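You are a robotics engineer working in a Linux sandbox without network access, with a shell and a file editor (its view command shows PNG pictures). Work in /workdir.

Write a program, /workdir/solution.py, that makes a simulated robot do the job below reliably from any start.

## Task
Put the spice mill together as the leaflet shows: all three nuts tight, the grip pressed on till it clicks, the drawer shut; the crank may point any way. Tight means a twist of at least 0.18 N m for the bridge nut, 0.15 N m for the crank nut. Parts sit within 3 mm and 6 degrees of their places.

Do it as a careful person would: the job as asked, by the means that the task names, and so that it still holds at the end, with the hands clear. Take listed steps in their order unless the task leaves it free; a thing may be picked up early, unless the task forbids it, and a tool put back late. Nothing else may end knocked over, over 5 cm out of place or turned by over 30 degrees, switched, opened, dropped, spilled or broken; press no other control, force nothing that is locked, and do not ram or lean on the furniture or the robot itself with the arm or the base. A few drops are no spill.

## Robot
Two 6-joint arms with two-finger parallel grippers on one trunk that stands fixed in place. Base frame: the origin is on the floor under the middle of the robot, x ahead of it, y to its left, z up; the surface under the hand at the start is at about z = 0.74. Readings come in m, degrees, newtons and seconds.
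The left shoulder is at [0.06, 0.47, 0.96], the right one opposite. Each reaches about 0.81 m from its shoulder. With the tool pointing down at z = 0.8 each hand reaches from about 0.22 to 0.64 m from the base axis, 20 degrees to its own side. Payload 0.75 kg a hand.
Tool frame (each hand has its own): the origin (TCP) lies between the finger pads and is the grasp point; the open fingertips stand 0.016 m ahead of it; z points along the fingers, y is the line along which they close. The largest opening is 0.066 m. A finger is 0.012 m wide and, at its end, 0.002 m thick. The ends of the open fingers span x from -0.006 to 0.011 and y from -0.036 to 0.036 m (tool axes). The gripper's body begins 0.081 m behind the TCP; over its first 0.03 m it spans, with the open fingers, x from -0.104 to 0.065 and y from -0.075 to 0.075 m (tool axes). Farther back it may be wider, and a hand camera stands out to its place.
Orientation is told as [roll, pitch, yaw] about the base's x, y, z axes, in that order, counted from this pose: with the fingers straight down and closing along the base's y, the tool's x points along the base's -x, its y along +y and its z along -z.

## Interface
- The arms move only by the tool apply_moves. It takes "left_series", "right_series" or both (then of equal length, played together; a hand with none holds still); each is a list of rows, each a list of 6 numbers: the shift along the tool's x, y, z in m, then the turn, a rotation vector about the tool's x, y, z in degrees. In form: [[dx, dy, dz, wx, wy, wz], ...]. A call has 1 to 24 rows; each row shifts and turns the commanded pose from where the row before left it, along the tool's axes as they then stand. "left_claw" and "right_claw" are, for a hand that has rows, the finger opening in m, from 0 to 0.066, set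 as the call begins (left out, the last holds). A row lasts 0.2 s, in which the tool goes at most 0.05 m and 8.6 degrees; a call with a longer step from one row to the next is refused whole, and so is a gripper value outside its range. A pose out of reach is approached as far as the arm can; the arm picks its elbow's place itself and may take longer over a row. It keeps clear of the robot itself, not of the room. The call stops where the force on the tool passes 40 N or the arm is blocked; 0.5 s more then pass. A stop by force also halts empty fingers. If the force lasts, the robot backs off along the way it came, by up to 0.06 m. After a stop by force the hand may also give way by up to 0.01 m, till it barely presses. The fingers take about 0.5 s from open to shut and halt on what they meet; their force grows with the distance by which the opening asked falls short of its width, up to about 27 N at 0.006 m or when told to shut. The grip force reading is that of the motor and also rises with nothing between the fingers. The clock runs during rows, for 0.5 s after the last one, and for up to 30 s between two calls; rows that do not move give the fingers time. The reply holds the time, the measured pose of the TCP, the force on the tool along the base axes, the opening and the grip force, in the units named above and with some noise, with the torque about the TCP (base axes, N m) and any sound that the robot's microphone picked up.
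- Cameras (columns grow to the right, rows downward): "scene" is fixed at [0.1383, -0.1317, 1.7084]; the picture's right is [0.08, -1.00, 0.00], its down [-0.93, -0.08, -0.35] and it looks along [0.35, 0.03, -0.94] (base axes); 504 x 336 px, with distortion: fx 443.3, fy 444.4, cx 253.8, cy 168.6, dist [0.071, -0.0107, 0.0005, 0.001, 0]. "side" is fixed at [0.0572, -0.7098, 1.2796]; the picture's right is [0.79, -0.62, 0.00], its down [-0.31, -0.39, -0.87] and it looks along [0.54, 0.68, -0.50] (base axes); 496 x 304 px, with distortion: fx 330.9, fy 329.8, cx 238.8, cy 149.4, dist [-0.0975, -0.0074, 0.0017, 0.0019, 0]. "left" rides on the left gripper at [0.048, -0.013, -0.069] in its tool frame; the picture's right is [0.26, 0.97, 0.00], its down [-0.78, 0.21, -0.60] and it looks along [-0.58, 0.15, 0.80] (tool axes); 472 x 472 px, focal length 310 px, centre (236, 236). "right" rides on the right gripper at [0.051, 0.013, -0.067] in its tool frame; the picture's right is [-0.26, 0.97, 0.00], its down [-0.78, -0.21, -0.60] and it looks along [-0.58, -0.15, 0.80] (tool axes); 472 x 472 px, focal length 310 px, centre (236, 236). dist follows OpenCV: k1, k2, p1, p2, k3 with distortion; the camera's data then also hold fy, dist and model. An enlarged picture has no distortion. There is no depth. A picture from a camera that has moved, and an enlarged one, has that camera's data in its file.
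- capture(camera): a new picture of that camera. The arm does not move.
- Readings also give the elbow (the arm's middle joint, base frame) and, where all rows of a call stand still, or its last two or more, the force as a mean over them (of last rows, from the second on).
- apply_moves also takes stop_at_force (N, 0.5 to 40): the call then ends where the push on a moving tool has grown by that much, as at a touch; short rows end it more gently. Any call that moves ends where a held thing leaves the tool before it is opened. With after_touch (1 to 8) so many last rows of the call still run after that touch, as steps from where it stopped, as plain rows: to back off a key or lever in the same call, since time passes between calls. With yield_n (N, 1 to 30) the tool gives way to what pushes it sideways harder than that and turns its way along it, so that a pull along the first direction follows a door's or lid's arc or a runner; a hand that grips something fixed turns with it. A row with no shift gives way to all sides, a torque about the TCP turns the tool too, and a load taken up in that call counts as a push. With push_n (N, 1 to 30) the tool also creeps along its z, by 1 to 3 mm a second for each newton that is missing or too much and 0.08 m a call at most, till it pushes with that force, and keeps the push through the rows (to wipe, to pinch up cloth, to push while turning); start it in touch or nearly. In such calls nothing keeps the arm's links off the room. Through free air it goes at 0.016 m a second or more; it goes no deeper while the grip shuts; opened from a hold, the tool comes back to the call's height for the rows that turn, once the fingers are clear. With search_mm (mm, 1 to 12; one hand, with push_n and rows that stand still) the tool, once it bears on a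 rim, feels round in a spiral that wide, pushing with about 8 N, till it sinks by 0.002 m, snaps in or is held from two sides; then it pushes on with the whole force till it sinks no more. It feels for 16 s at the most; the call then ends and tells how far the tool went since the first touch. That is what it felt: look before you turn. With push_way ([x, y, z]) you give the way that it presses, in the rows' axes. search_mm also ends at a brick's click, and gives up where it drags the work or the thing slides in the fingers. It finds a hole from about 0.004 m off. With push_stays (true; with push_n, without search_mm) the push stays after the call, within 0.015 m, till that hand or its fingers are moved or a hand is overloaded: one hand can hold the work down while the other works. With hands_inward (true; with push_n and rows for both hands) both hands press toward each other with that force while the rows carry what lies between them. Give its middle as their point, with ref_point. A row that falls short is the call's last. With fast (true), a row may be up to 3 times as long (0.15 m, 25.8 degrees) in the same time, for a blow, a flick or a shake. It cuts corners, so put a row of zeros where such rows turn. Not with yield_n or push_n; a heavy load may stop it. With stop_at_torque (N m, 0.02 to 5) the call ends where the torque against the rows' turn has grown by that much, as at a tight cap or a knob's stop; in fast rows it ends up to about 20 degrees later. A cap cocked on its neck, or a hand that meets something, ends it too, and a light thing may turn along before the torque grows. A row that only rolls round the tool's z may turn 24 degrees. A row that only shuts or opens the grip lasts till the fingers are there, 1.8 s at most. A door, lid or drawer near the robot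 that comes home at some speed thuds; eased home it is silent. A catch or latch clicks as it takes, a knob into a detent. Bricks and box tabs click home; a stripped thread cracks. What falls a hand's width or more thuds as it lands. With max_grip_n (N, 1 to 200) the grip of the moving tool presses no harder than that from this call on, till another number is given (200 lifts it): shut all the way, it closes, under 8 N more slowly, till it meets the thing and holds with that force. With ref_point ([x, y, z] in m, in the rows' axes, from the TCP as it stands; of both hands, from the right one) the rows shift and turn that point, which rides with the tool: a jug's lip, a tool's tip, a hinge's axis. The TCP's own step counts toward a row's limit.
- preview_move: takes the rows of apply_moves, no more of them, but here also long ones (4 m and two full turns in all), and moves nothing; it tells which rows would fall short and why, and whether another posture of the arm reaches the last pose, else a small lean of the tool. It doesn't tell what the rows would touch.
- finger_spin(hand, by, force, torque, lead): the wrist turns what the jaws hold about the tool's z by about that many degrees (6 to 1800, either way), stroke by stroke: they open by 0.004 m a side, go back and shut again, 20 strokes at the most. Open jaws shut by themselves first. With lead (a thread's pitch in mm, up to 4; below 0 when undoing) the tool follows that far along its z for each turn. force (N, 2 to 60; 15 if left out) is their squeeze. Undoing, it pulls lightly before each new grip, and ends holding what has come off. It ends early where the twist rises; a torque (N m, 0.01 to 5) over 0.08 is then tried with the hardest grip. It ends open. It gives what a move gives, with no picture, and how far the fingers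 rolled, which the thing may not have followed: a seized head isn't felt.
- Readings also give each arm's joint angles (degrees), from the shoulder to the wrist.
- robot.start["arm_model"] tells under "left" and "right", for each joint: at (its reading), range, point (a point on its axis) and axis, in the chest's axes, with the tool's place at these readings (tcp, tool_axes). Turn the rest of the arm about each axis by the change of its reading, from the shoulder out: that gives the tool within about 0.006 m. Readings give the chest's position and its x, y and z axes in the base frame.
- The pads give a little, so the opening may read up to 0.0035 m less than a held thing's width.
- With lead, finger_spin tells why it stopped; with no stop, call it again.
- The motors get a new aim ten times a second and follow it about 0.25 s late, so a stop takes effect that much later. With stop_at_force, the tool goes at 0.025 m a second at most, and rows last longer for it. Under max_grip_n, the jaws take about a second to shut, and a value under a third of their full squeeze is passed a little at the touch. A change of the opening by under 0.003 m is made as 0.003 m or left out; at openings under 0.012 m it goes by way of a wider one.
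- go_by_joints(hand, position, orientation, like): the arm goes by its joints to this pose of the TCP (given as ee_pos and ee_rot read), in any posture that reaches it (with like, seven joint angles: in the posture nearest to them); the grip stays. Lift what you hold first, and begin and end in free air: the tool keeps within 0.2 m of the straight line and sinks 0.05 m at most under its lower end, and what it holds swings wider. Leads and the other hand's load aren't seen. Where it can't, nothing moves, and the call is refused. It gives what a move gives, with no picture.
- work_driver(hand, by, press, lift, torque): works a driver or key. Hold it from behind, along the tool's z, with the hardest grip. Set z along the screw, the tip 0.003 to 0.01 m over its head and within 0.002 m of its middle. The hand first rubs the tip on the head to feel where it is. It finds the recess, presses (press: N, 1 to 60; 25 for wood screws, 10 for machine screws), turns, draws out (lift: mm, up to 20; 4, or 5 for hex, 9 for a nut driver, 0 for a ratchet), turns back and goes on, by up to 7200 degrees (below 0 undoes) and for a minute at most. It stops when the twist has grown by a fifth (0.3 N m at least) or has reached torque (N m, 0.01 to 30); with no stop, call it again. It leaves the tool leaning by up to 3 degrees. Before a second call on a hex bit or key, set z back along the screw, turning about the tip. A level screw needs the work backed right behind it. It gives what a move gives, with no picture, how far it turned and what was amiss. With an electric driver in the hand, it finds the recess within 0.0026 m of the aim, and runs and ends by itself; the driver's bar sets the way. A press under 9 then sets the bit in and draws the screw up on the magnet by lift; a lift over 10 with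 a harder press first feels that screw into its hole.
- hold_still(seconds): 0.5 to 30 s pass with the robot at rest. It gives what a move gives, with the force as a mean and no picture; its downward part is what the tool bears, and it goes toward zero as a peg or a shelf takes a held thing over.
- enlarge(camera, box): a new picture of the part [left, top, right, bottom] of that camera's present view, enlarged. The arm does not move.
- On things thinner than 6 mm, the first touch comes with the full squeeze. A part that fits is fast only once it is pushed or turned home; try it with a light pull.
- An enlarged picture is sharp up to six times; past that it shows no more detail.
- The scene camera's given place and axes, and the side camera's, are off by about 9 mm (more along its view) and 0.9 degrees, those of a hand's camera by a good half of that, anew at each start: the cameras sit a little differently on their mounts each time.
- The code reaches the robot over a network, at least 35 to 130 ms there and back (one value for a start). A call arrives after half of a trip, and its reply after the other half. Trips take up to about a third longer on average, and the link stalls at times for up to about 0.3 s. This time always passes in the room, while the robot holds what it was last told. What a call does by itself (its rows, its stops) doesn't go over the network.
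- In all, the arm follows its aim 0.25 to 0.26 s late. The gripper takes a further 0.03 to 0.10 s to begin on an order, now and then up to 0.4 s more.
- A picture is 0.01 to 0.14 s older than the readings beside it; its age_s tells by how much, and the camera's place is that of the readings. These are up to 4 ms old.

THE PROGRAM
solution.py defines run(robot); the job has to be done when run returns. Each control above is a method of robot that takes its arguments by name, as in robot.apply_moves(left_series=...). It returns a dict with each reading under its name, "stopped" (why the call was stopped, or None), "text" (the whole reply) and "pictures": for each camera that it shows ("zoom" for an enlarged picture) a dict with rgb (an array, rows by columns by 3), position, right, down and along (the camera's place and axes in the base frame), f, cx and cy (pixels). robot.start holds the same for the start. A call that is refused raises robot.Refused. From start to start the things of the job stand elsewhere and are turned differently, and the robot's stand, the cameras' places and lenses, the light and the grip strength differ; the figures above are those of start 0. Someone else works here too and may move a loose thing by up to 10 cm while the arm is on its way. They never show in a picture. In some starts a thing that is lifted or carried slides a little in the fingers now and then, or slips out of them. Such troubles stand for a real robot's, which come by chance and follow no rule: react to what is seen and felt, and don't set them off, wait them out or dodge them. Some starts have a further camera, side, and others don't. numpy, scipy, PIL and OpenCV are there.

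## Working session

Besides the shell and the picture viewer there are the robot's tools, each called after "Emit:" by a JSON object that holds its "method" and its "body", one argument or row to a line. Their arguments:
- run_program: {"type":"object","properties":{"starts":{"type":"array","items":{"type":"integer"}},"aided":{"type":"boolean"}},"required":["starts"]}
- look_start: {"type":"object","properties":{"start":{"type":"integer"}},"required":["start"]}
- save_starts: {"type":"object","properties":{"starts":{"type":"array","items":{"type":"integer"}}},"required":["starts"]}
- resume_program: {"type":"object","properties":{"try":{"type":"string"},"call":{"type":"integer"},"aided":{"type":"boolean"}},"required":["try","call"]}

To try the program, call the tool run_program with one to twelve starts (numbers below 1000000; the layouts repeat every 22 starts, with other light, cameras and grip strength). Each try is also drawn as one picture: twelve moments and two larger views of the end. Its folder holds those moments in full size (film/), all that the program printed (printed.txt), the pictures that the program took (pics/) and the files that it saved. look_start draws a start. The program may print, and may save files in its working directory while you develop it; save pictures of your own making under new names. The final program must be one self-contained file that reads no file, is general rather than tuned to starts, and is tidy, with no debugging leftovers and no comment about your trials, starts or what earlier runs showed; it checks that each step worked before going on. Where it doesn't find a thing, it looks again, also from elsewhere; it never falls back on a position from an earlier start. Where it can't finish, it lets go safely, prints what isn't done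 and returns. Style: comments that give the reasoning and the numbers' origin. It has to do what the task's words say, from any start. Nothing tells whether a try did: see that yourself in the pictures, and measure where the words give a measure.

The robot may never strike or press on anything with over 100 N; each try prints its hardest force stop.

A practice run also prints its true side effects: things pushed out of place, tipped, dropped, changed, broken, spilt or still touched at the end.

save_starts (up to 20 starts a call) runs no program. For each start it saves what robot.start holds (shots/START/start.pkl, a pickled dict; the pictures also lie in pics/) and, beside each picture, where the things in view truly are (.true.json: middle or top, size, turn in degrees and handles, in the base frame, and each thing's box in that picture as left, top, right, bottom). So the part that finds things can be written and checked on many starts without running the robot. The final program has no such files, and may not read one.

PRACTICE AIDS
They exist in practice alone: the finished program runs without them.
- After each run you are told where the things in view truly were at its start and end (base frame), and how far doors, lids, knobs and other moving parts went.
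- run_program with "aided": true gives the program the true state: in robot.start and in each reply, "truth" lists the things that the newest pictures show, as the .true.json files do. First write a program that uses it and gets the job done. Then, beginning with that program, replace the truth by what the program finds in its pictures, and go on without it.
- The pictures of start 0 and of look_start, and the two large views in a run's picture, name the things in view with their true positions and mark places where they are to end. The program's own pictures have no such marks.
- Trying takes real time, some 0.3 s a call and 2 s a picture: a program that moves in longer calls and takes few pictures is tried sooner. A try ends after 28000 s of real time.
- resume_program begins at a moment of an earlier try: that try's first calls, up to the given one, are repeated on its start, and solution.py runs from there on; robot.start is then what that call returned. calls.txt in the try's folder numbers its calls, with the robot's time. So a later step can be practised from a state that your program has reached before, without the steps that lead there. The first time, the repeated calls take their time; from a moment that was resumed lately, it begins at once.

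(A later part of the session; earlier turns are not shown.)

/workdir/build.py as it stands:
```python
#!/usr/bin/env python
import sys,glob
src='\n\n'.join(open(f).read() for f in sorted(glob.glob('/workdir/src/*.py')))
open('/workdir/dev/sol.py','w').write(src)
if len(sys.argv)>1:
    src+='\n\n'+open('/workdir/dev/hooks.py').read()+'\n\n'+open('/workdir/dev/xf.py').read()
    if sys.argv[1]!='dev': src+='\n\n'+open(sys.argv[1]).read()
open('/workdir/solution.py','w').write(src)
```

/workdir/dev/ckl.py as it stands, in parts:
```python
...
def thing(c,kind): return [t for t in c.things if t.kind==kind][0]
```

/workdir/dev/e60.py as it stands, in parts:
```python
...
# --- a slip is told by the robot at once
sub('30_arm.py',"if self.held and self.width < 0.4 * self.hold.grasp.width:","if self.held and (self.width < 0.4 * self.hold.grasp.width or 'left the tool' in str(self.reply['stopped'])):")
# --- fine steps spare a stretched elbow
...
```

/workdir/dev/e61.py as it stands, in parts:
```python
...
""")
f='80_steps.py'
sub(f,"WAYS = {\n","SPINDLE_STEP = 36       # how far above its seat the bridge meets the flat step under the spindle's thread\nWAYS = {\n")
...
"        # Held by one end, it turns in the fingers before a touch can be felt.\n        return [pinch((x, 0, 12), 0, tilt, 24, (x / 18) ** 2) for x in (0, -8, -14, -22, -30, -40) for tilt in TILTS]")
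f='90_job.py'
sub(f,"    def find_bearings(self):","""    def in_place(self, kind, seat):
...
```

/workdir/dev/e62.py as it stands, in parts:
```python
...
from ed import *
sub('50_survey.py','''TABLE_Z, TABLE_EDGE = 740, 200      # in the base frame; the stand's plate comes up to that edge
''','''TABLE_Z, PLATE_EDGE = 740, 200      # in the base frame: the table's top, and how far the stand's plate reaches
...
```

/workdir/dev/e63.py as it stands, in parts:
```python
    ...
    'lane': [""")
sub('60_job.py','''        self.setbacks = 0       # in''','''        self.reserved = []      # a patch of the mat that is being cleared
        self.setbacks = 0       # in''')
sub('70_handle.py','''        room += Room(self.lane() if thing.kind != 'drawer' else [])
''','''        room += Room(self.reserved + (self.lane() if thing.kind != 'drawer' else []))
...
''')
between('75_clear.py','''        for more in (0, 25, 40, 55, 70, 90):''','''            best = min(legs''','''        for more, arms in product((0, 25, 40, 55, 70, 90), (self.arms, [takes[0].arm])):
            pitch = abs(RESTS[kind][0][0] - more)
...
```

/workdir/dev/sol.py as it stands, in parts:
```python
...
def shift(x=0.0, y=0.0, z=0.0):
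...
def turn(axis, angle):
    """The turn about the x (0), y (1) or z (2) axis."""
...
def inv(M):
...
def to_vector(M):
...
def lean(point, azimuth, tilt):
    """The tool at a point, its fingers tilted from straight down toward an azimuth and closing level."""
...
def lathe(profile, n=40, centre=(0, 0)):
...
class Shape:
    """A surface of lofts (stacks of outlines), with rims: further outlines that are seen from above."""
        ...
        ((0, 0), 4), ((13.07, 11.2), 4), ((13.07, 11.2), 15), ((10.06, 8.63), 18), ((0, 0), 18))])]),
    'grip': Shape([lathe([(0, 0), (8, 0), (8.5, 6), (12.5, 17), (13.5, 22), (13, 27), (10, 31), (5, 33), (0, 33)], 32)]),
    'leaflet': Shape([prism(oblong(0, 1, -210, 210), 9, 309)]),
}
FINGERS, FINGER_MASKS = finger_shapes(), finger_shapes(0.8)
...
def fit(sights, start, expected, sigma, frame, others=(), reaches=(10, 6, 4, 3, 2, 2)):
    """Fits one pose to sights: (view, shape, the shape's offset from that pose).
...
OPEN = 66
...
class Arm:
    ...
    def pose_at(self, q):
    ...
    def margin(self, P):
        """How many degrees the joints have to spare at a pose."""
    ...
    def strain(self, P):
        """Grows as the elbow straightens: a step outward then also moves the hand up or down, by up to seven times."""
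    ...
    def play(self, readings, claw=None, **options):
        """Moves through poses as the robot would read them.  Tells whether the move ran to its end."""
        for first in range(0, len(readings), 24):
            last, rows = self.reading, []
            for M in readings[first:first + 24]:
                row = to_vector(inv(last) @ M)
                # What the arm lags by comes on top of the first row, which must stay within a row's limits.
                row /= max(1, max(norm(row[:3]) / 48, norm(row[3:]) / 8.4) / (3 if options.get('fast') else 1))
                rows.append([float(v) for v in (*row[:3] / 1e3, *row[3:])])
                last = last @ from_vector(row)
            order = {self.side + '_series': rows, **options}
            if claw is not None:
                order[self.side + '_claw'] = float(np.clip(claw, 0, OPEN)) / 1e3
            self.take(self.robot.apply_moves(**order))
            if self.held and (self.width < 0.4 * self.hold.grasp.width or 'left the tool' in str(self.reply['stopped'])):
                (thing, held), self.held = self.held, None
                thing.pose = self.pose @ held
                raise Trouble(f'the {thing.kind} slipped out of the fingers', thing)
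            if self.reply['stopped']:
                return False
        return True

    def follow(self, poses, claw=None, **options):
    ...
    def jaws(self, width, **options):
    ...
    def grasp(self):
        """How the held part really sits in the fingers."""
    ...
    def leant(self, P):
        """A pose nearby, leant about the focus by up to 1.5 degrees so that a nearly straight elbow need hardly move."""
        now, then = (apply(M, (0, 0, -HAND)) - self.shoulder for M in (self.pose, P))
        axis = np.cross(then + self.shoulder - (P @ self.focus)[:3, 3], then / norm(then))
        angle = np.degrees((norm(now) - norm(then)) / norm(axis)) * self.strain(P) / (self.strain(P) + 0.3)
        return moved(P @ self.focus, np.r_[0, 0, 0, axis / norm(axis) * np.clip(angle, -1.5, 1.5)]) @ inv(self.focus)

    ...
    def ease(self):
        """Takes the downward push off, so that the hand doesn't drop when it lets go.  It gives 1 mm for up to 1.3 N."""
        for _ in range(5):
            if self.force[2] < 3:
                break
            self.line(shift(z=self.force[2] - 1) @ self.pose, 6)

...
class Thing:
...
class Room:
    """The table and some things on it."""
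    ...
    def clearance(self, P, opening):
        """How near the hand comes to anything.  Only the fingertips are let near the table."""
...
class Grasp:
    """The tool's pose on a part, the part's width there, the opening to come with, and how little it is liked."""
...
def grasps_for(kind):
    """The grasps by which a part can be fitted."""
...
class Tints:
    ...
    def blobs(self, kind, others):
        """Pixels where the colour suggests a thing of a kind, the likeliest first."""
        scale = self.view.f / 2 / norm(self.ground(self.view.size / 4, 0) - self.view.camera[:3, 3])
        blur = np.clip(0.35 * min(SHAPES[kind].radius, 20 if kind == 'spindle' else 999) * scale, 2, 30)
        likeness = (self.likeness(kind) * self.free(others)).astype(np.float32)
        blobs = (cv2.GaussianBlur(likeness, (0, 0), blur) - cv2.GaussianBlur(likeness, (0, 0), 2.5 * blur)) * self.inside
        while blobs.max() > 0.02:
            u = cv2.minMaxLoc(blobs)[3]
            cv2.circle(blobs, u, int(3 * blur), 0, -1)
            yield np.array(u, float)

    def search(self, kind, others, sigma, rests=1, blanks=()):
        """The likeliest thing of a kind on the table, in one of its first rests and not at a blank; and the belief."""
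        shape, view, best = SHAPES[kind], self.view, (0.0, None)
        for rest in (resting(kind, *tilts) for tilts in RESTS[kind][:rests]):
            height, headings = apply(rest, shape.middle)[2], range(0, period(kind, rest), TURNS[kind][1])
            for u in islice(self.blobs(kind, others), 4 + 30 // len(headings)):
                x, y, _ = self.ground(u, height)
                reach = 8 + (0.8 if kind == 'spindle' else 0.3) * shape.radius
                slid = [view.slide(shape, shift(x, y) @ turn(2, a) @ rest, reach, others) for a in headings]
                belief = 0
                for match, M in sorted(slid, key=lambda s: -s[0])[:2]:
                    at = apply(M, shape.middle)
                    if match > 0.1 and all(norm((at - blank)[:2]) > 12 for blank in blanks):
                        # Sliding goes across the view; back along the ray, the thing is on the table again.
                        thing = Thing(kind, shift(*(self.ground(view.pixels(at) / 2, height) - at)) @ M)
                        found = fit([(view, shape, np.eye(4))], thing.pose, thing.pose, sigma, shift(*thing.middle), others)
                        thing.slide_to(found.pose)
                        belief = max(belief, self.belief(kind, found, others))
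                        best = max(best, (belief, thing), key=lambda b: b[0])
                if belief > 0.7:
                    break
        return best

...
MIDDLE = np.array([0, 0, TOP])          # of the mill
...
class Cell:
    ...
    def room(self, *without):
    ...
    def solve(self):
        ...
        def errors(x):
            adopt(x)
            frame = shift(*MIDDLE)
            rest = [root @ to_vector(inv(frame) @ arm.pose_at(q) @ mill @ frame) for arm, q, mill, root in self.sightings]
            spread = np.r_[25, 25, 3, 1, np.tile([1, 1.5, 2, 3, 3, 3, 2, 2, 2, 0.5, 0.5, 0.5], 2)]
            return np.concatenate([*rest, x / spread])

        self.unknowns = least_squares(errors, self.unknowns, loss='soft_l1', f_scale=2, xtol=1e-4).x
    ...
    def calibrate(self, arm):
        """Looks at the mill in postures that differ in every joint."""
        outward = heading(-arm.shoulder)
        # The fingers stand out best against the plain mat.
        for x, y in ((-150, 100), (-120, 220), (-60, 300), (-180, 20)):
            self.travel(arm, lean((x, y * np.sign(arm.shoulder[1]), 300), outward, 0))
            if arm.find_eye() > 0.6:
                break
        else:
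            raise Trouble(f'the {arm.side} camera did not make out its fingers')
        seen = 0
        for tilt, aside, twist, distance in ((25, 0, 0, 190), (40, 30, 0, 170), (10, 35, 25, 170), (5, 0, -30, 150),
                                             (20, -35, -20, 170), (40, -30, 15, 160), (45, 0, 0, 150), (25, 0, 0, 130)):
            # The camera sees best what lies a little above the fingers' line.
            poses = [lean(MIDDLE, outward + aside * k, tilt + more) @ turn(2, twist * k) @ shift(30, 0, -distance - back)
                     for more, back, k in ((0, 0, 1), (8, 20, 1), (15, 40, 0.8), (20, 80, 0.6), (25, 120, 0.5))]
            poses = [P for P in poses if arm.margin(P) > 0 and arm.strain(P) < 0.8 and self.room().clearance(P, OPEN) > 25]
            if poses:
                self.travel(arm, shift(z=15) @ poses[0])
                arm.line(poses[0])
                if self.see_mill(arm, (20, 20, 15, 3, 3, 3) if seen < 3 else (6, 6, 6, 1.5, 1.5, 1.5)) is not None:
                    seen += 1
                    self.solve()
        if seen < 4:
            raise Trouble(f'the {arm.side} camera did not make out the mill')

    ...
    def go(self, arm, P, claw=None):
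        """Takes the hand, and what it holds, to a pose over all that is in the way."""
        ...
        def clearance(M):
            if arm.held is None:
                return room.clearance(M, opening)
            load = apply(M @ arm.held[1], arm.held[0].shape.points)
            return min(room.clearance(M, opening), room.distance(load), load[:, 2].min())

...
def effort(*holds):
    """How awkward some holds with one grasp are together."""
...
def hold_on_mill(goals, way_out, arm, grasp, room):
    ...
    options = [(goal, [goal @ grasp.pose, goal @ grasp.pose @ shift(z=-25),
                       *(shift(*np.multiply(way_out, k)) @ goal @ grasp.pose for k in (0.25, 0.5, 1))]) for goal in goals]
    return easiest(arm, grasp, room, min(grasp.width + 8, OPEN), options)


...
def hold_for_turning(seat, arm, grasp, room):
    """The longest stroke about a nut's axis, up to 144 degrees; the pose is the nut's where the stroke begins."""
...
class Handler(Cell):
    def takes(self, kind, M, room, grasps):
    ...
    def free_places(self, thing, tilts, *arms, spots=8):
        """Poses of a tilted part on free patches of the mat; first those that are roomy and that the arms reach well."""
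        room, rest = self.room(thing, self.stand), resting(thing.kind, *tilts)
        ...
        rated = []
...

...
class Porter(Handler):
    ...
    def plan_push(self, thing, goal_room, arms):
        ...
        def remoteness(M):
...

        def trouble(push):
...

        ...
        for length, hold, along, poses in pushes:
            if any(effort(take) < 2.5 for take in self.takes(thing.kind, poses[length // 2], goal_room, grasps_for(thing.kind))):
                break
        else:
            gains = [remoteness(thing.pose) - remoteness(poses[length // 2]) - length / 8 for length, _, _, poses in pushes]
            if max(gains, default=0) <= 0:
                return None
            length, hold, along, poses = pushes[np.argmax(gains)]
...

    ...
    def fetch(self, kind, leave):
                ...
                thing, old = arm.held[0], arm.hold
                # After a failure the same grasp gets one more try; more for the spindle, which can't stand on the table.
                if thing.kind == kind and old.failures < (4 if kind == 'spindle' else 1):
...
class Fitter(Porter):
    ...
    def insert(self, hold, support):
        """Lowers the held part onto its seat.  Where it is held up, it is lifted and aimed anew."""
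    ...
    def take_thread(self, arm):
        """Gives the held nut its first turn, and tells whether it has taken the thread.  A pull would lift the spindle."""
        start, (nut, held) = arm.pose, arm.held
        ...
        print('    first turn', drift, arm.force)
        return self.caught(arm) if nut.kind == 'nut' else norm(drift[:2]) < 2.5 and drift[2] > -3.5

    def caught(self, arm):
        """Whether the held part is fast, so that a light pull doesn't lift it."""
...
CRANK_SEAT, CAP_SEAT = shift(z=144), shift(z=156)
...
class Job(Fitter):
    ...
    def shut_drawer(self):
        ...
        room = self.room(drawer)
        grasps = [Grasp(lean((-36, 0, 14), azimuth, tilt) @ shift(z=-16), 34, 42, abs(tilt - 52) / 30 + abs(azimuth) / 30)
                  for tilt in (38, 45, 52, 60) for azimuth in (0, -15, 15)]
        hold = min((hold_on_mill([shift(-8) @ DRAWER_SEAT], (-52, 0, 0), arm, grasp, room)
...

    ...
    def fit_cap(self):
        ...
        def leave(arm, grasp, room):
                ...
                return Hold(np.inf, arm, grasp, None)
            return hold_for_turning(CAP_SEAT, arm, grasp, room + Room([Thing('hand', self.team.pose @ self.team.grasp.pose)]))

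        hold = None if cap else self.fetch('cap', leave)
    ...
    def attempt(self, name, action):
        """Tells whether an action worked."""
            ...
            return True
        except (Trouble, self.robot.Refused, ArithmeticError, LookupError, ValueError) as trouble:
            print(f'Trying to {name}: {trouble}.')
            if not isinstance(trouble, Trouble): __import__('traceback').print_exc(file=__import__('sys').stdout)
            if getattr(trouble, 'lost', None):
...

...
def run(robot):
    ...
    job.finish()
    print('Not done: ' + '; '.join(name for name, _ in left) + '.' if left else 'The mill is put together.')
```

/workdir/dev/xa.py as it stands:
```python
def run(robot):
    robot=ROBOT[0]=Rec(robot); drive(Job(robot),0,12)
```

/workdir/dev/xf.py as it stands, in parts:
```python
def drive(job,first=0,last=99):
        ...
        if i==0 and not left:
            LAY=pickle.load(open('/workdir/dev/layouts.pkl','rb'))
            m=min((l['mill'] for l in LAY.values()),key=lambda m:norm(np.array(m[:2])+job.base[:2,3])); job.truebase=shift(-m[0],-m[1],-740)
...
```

```bash
cd /workdir && cat src/20_vision.py
```

```text
# ---------------------------------------------------------------------------------------------------------------
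# Seeing: a shape's edges are drawn into a picture and its pose is moved till they lie on the picture's edges
# ---------------------------------------------------------------------------------------------------------------

BORDER = 100        # pixels around an edge map, so that a shape can slide out of the picture


def camera_pose(picture):
    u, _, vt = np.linalg.svd(np.array([picture['right'], picture['down'], picture['along']]).T)
    return pose(u @ vt, np.asarray(picture['position']) * 1e3)


class View:
    """A picture without distortion, with the camera's pose and the things (shape, pose) that block its sight."""

    def __init__(self, picture, camera, blockers=()):
        self.rgb, self.camera, self.blockers = picture['rgb'], camera, list(blockers)
        self.f, self.centre = picture['f'], np.array([picture['cx'], picture['cy']]) - 0.5
        self.image = cv2.GaussianBlur(self.rgb.astype(np.float32), (0, 0), 0.7)
        self.size = np.array(self.rgb.shape[1::-1])
        self.maps = {}

    def pixels(self, points):
        p = apply(inv(self.camera), points)
        return self.centre + self.f * p[..., :2] / np.maximum(p[..., 2:], 1)

    def hidden(self, points, things):
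        """Which points lie over 1 mm behind a face of one of the things."""
        eye = self.camera[:3, 3]
        distance = norm(points - eye, axis=1)[:, None]
        rays = ((points - eye) / distance).astype(np.float32)
        hidden = np.zeros(len(points), bool)
        for shape, M in things:
            near = norm(np.cross(rays, apply(M, shape.middle) - eye), axis=1) < shape.radius
            if near.any():
                t = (apply(M, shape.points) - eye)[shape.triangles]
                volume = (np.cross(t[:, 0], t[:, 1]) * t[:, 2]).sum(1)
                t, volume = t[volume < -1e-3], volume[volume < -1e-3, None]
                a, b, c = (rays[near] @ (np.cross(t[:, i - 2], t[:, i - 1]) / volume).T.astype(np.float32)
                           for i in range(3))
                hidden[near] |= ((a >= 0) & (b >= 0) & (c >= 0) & ((a + b + c) * (distance[near] - 1) > 1)).any(1)
        return hidden

    def outline(self, shape, M, others=(), spacing=5):
        """Points a few pixels apart on the edges that are in sight, and the edges' normals in the picture."""
        a, b = shape.points[shape.edges[:, 0]], shape.points[shape.edges[:, 1]]
        facing = ((apply(inv(M), self.camera[:3, 3]) - a)[:, None] * shape.normals).sum(2) > 0
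        keep = (facing[:, 0] != facing[:, 1]) | (shape.sharp & facing[:, 0])
        a, b = apply(M, a[keep]), apply(M, b[keep])
        keep = np.minimum(*((p - self.camera[:3, 3]) @ self.camera[:3, 2] for p in (a, b))) > 5
        a, b = a[keep], b[keep]
        along = self.pixels(b) - self.pixels(a)
        length = np.minimum(norm(along, axis=1), 1500)
        total = np.r_[0, np.cumsum(length)]
        at = np.arange(spacing / 2, total[-1], spacing)
        e = np.searchsorted(total, at, side='right') - 1
        points = a[e] + (b[e] - a[e]) * ((at - total[e]) / length[e])[:, None]
        u = self.pixels(points)
        keep = ((u > 3) & (u < self.size - 4)).all(1)
        keep[keep] = ~self.hidden(points[keep], [(shape, M), *others, *self.blockers])
        along = along[e[keep]] / norm(along[e[keep]], axis=1)[:, None]
        return points[keep], np.c_[along[:, 1], -along[:, 0]]

    def nearest_edges(self, u, normals, reach):
        """How far along each normal the likeliest edge lies, and how clear it is (0 to 1)."""
        steps = np.arange(-reach - 2, reach + 3, dtype=np.float32)
        line = u[:, None] + steps[None, :, None] * normals[:, None]
        colour = 0
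        for aside in (-1.2, 0, 1.2):
            at = (line + aside * normals[:, None, ::-1] * [-1, 1]).astype(np.float32)
            colour = colour + cv2.remap(self.image, at[..., 0], at[..., 1], cv2.INTER_LINEAR,
                                        borderMode=cv2.BORDER_REPLICATE) / 3
        change = colour[:, 2:] - colour[:, :-2]
        grey = change.mean(2, keepdims=True)
        # A change of hue counts for more than one of brightness, which shadows also make.
        strength = np.sqrt(grey[..., 0] ** 2 + 3 * ((change - grey) ** 2).sum(2))
        before, here, after = strength[:, :-2], strength[:, 1:-1], strength[:, 2:]
        peak = (here >= before) & (here > after)
        offset = steps[2:-2] + np.where(peak, 0.5 * (before - after) / np.minimum(before - 2 * here + after, -1e-6), 0)
        contrast = here / (colour[:, 2:-2].mean(2) + 20)
        clear = peak * np.clip((contrast - 0.02) / 0.12, 0, 1) * (1 + np.minimum(contrast, 1)) / 1.3
        best = np.arange(len(u)), (clear * np.exp(-0.5 * (offset / (0.6 * reach)) ** 2)).argmax(1)
        return offset[best], np.minimum(clear[best], 1)

    def edge_maps(self, step):
        """How well an edge of each of eight directions fits at every step-th pixel; 0 on average by chance."""
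        if step not in self.maps:
            small = cv2.GaussianBlur(self.image, (0, 0), 0.6 * step)[::step, ::step]
            grey = small.mean(2, keepdims=True)
            channels = np.concatenate([grey, 1.7 * (small - grey)], 2)
            gx, gy = (cv2.Sobel(channels, cv2.CV_32F, *d) / 4 / (grey + 20) for d in ((1, 0), (0, 1)))
            xx, xy, yy = (gx * gx).sum(2), (gx * gy).sum(2), (gy * gy).sum(2)
            strength, angle = np.clip((np.sqrt(xx + yy) - 0.03) / 0.15, 0, 1), 0.5 * np.arctan2(2 * xy, xx - yy)
            maps = [strength * (np.cos(angle - i * np.pi / 8) ** 8 - 0.27) / 0.73 for i in range(8)]
            self.maps[step] = np.pad(np.float32(maps), ((0, 0), (BORDER, BORDER), (BORDER, BORDER)))
        return self.maps[step]

    def slide(self, shape, M, reach, others=(), step=2):
        """Slides a shape across the picture by up to reach (mm).  Gives the best match and the pose there."""
        points, normals = self.outline(shape, M, others, 6)
        if len(points) < 8:
            return 0.0, M
        scale = ((points - self.camera[:3, 3]) @ self.camera[:3, 2]).mean() / self.f
        r, maps = min(int(reach / scale / step) + 1, BORDER - 1), self.edge_maps(step)
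        match = np.zeros((2 * r + 1, 2 * r + 1), np.float32)
        directions = np.round(np.arctan2(normals[:, 1], normals[:, 0]) / (np.pi / 8)).astype(int) % 8
        for (x, y), i in zip(np.round(self.pixels(points) / step).astype(int) + BORDER - r, directions):
            match += maps[i, y:y + 2 * r + 1, x:x + 2 * r + 1]
        y, x = np.unravel_index(match.argmax(), match.shape)
        return match.max() / len(points), shift(*(self.camera[:3, :2] @ [x - r, y - r] * step * scale)) @ M


class Fit:
    """A pose that was found; the share of the edges that were seen there, their number, and the pose's weight."""

    def __init__(self, M, score, count, weight):
        self.pose, self.score, self.count, self.weight = M, score, count, weight


def fit(sights, start, expected, sigma, frame, others=(), reaches=(10, 6, 4, 3, 2, 2)):
    """Fits one pose to sights: (view, shape, the shape's offset from that pose).

    The pose is held toward the expected one; sigma is its spread along and about the axes of frame.
    """
    M, prior = start, np.diag(1 / np.asarray(sigma, float) ** 2)
    for reach in reaches:
        slopes, offsets, clears = [], [], []
        for view, shape, offset in sights:
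            points, normals = view.outline(shape, M @ offset, others)
            if len(points):
                found, clear = view.nearest_edges(view.pixels(points), normals, reach)
                p = apply(inv(view.camera), points)
                slope = np.c_[normals, -(normals * p[:, :2]).sum(1) / p[:, 2]] * view.f / p[:, 2:]
                slope = slope @ view.camera[:3, :3].T @ frame[:3, :3]
                slopes.append(np.c_[slope, np.radians(np.cross(apply(inv(frame), points), slope))])
                offsets.append(found)
                clears.append(clear)
        if not slopes:
            return Fit(M, 0.0, 0, np.zeros((6, 6)))
        J, found, clear = np.vstack(slopes), np.concatenate(offsets), np.concatenate(clears)
        strayed = to_vector(inv(frame) @ M @ inv(expected) @ frame)
        # A wide search also takes wrong edges, so it is trusted less.
        trust = min(1.0, (3 / reach) ** 2)
        w = clear * trust
        for _ in range(8):
            weight = J.T @ (J * w[:, None])
            step = np.linalg.solve(weight + prior, J.T @ (w * found) - prior @ strayed)
            rest = found - J @ step
            w = clear * trust / (1 + (rest / (0.25 * reach)) ** 2) ** 2
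        M = frame @ from_vector(step) @ inv(frame) @ M
    return Fit(M, float((clear * (abs(rest) < 1)).mean()), len(rest), weight)


def locate(view, shape, expected, sigma, frame=None, others=(), guesses=None, reach=None, keep=2):
    """Finds a shape in one view: slides each guess into place, then fits the best of them."""
    frame = pose(None, apply(expected, shape.middle)) if frame is None else frame
    reach = 3 * max(sigma[:3]) if reach is None else reach
    slid = sorted((view.slide(shape, M, reach, others) for M in guesses or [expected]), key=lambda s: -s[0])
    fits = [fit([(view, shape, np.eye(4))], M, expected, sigma, frame, others) for _, M in slid[:keep]]
    return max(fits, key=lambda f: f.score)
```

```bash
cd /workdir && python - <<'E'
import sys,re,glob
sys.path.insert(0,'/workdir/dev'); from ed import *
# mark the temporary prints
for f in sorted(glob.glob('src/*.py')):
    L=open(f).read().split('\n')
    for i,l in enumerate(L):
        if ('print(' in l and 'Trying to' not in l and 'Not done' not in l or '__import__' in l) and not l.endswith('# dbg'): L[i]=l+'  # dbg'
    open(f,'w').write('\n'.join(L))
sub('10_shapes.py',"""    'grip': Shape([lathe([(0, 0), (8, 0), (8.5, 6), (12.5, 17), (13.5, 22), (13, 27), (10, 31), (5, 33), (0, 33)], 32)]),
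""","""    'grip': Shape([lathe([(0, 0), (8, 0), (8.5, 6), (12.5, 17), (13.5, 22), (13, 27), (10, 31), (5, 33),
                          (0, 33)], 32)]),
""")
sub('30_arm.py',"""            if self.held and (self.width < 0.4 * self.hold.grasp.width or 'left the tool' in str(self.reply['stopped'])):
""","""            stopped = self.reply['stopped'] or ''
            if self.held and (self.width < 0.4 * self.hold.grasp.width or 'left the tool' in stopped):
""")
sub('30_arm.py',"""            if self.reply['stopped']:
                return False
        return True
""","""            if stopped:
                return False
        return True
""")
sub('30_arm.py','"""A pose nearby, leant about the focus by up to 1.5 degrees so that a nearly straight elbow need hardly move."""','"""A pose leant about the focus by up to 1.5 degrees, so that a nearly straight elbow need hardly move."""')
sub('30_arm.py','"""Takes the downward push off, so that the hand doesn\'t drop when it lets go.  It gives 1 mm for up to 1.3 N."""','"""Takes the downward push off, or the hand would drop as it lets go.  It gives 1 mm for up to 1.3 N."""')
sub('50_survey.py',"""        blobs = (cv2.GaussianBlur(likeness, (0, 0), blur) - cv2.GaussianBlur(likeness, (0, 0), 2.5 * blur)) * self.inside
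""","""        near, far = (cv2.GaussianBlur(likeness, (0, 0), k * blur) for k in (1, 2.5))
        blobs = (near - far) * self.inside
""")
sub('50_survey.py',"""                        found = fit([(view, shape, np.eye(4))], thing.pose, thing.pose, sigma, shift(*thing.middle), others)
""","""                        found = fit([(view, shape, np.eye(4))], thing.pose, thing.pose, sigma,
                                    shift(*thing.middle), others)
""")
sub('60_job.py',"""            rest = [root @ to_vector(inv(frame) @ arm.pose_at(q) @ mill @ frame) for arm, q, mill, root in self.sightings]
""","""            rest = [root @ to_vector(inv(frame) @ arm.pose_at(q) @ mill @ frame)
                    for arm, q, mill, root in self.sightings]
            # How far each unknown can be expected to be off: the stand's place and heading, then each arm's.
""")
sub('60_job.py',"""            poses = [lean(MIDDLE, outward + aside * k, tilt + more) @ turn(2, twist * k) @ shift(30, 0, -distance - back)
                     for more, back, k in ((0, 0, 1), (8, 20, 1), (15, 40, 0.8), (20, 80, 0.6), (25, 120, 0.5))]
            poses = [P for P in poses if arm.margin(P) > 0 and arm.strain(P) < 0.8 and self.room().clearance(P, OPEN) > 25]
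""","""            poses = [lean(MIDDLE, outward + aside * k, tilt + more) @ turn(2, twist * k) @ shift(30, 0, -away - back)
                     for more, back, k in ((0, 0, 1), (8, 20, 1), (15, 40, 0.8), (20, 80, 0.6), (25, 120, 0.5))]
            poses = [P for P in poses
                     if arm.margin(P) > 0 and arm.strain(P) < 0.8 and self.room().clearance(P, OPEN) > 25]
""")
sub('60_job.py',"""        for tilt, aside, twist, distance in ((25, 0, 0, 190), (40, 30, 0, 170), (10, 35, 25, 170), (5, 0, -30, 150),
                                             (20, -35, -20, 170), (40, -30, 15, 160), (45, 0, 0, 150), (25, 0, 0, 130)):
""","""        for tilt, aside, twist, away in ((25, 0, 0, 190), (40, 30, 0, 170), (10, 35, 25, 170), (5, 0, -30, 150),
                                         (20, -35, -20, 170), (40, -30, 15, 160), (45, 0, 0, 150), (25, 0, 0, 130)):
""")
sub('70_handle.py',"""                       *(shift(*np.multiply(way_out, k)) @ goal @ grasp.pose for k in (0.25, 0.5, 1))]) for goal in goals]
""","""                       *(shift(*np.multiply(way_out, k)) @ goal @ grasp.pose for k in (0.25, 0.5, 1))])
               for goal in goals]
""")
sub('70_handle.py','"""Poses of a tilted part on free patches of the mat; first those that are roomy and that the arms reach well."""','"""Poses of a tilted part on free patches of the mat; first the roomy ones that the arms reach well."""')
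sub('75_clear.py',"""            if any(effort(take) < 2.5 for take in self.takes(thing.kind, poses[length // 2], goal_room, grasps_for(thing.kind))):
                break
""","""            takes = self.takes(thing.kind, poses[length // 2], goal_room, grasps_for(thing.kind))
            if any(effort(take) < 2.5 for take in takes):
                break
""")
sub('75_clear.py',"""            gains = [remoteness(thing.pose) - remoteness(poses[length // 2]) - length / 8 for length, _, _, poses in pushes]
""","""            gains = [remoteness(thing.pose) - remoteness(poses[length // 2]) - length / 8
                     for length, _, _, poses in pushes]
""")
sub('75_clear.py',"# After a failure the same grasp gets one more try; more for the spindle, which can't stand on the table.","# After a failure the same grasp gets one more try; more for the spindle, which can't be stood up.")
sub('80_steps.py','"""Gives the held nut its first turn, and tells whether it has taken the thread.  A pull would lift the spindle."""','"""Gives the held nut its first turn, and tells whether it has taken the thread."""')
sub('80_steps.py',"""        return self.caught(arm) if nut.kind == 'nut' else""","""        # A pull on the cap would only lift the spindle; a cap that is beside the thread wanders or sinks.
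        return self.caught(arm) if nut.kind == 'nut' else""")
sub('90_job.py',"""        grasps = [Grasp(lean((-36, 0, 14), azimuth, tilt) @ shift(z=-16), 34, 42, abs(tilt - 52) / 30 + abs(azimuth) / 30)
""","""        grasps = [Grasp(lean((-36, 0, 14), azimuth, tilt) @ shift(z=-16), 34, 42, (abs(tilt - 52) + abs(azimuth)) / 30)
""")
sub('90_job.py',"""            return hold_for_turning(CAP_SEAT, arm, grasp, room + Room([Thing('hand', self.team.pose @ self.team.grasp.pose)]))
""","""            hand = Thing('hand', self.team.pose @ self.team.grasp.pose)
            return hold_for_turning(CAP_SEAT, arm, grasp, room + Room([hand]))
""")
sub('90_job.py',"""        except (Trouble, self.robot.Refused, ArithmeticError, LookupError, ValueError) as trouble:
""","""        except Exception as trouble:        # whatever it is, the hands still have to be brought to safety
""")
sub('90_job.py',"""            if arm.held is None:
                if arm.width < 55:
                    arm.jaws(arm.width + 10)
""","""            if arm.held is None:
                if arm.width < 55:
                    self.attempt('open a hand', partial(arm.jaws, arm.width + 10))
""")
open('build.py','w').write('''#!/usr/bin/env python
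import sys,glob
src='\\n\\n'.join(open(f).read() for f in sorted(glob.glob('/workdir/src/*.py')))
open('/workdir/dev/sol.py','w').write(src)
if len(sys.argv)>1:
    src+='\\n\\n'+open('/workdir/dev/hooks.py').read()+'\\n\\n'+open('/workdir/dev/xf.py').read()
    if sys.argv[1]!='dev': src+='\\n\\n'+open(sys.argv[1]).read()
else:
    src='\\n'.join(l for l in src.split('\\n') if not l.endswith('# dbg'))
    compile(src,'solution.py','exec')
open('/workdir/solution.py','w').write(src)
''')
E
./build.py && awk 'length>120 {print FNR": "length}' solution.py; grep -n "print(" solution.py; wc solution.py; cat /tmp/mc205.txt | cut -c1-600
```

```text
2366:            print(f'Trying to {name}: {trouble}.')
2402:    print('Not done: ' + '; '.join(name for name, _ in left) + '.' if left else 'The mill is put together.')
  2402  16516 126651 solution.py
205 L5  *dropped crank(-175,3)/90 cra:R90:0.2>(-165,-175)~55 dra:R30:1.0,1.1|| *dropped spindle(-61,124)/95 spi:L68:1.0,0.7| rin:L30:0.6,1.1| hop:L24:0.8,0.9| bri:R45:0.7,1.8| nut:L30:0.5,1.5/108| nut:R38:0.5,1.7/108| cra:R10:0.0>(-40,-325) cra:R38:0.6,0.7|@-150 cap:R10:0.0>(-165,-25) cap:L30:0.4,2.5/72| gri:R35:0.7,0.5| 19s
205 L5  *dropped crank(-175,3)/90 cra:R90:0.2>(-165,-175)~55 dra:R30:1.0,1.1|| *dropped spindle(-61,124)/95 spi:L68:1.0,0.7| rin:L30:0.6,1.1| hop:L24:0.8,0.9| bri:R45:0.7,1.8| nut:L30:0.5,1.5/108| nut:R38:0.5,1.7/108| cra:R10:0.0>(-40,-325) cra:R38:0.6,0.7|@-150 cap:R10:0.0>(-165,-25) cap:L30:0.4,2.5/72| gri:R35:0.7,0.5| 19s
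```

```bash
cd /workdir && cp solution.py /workdir/dev/pure_052.py && ./build.py dev/xa.py
```

```text
(no output)
```

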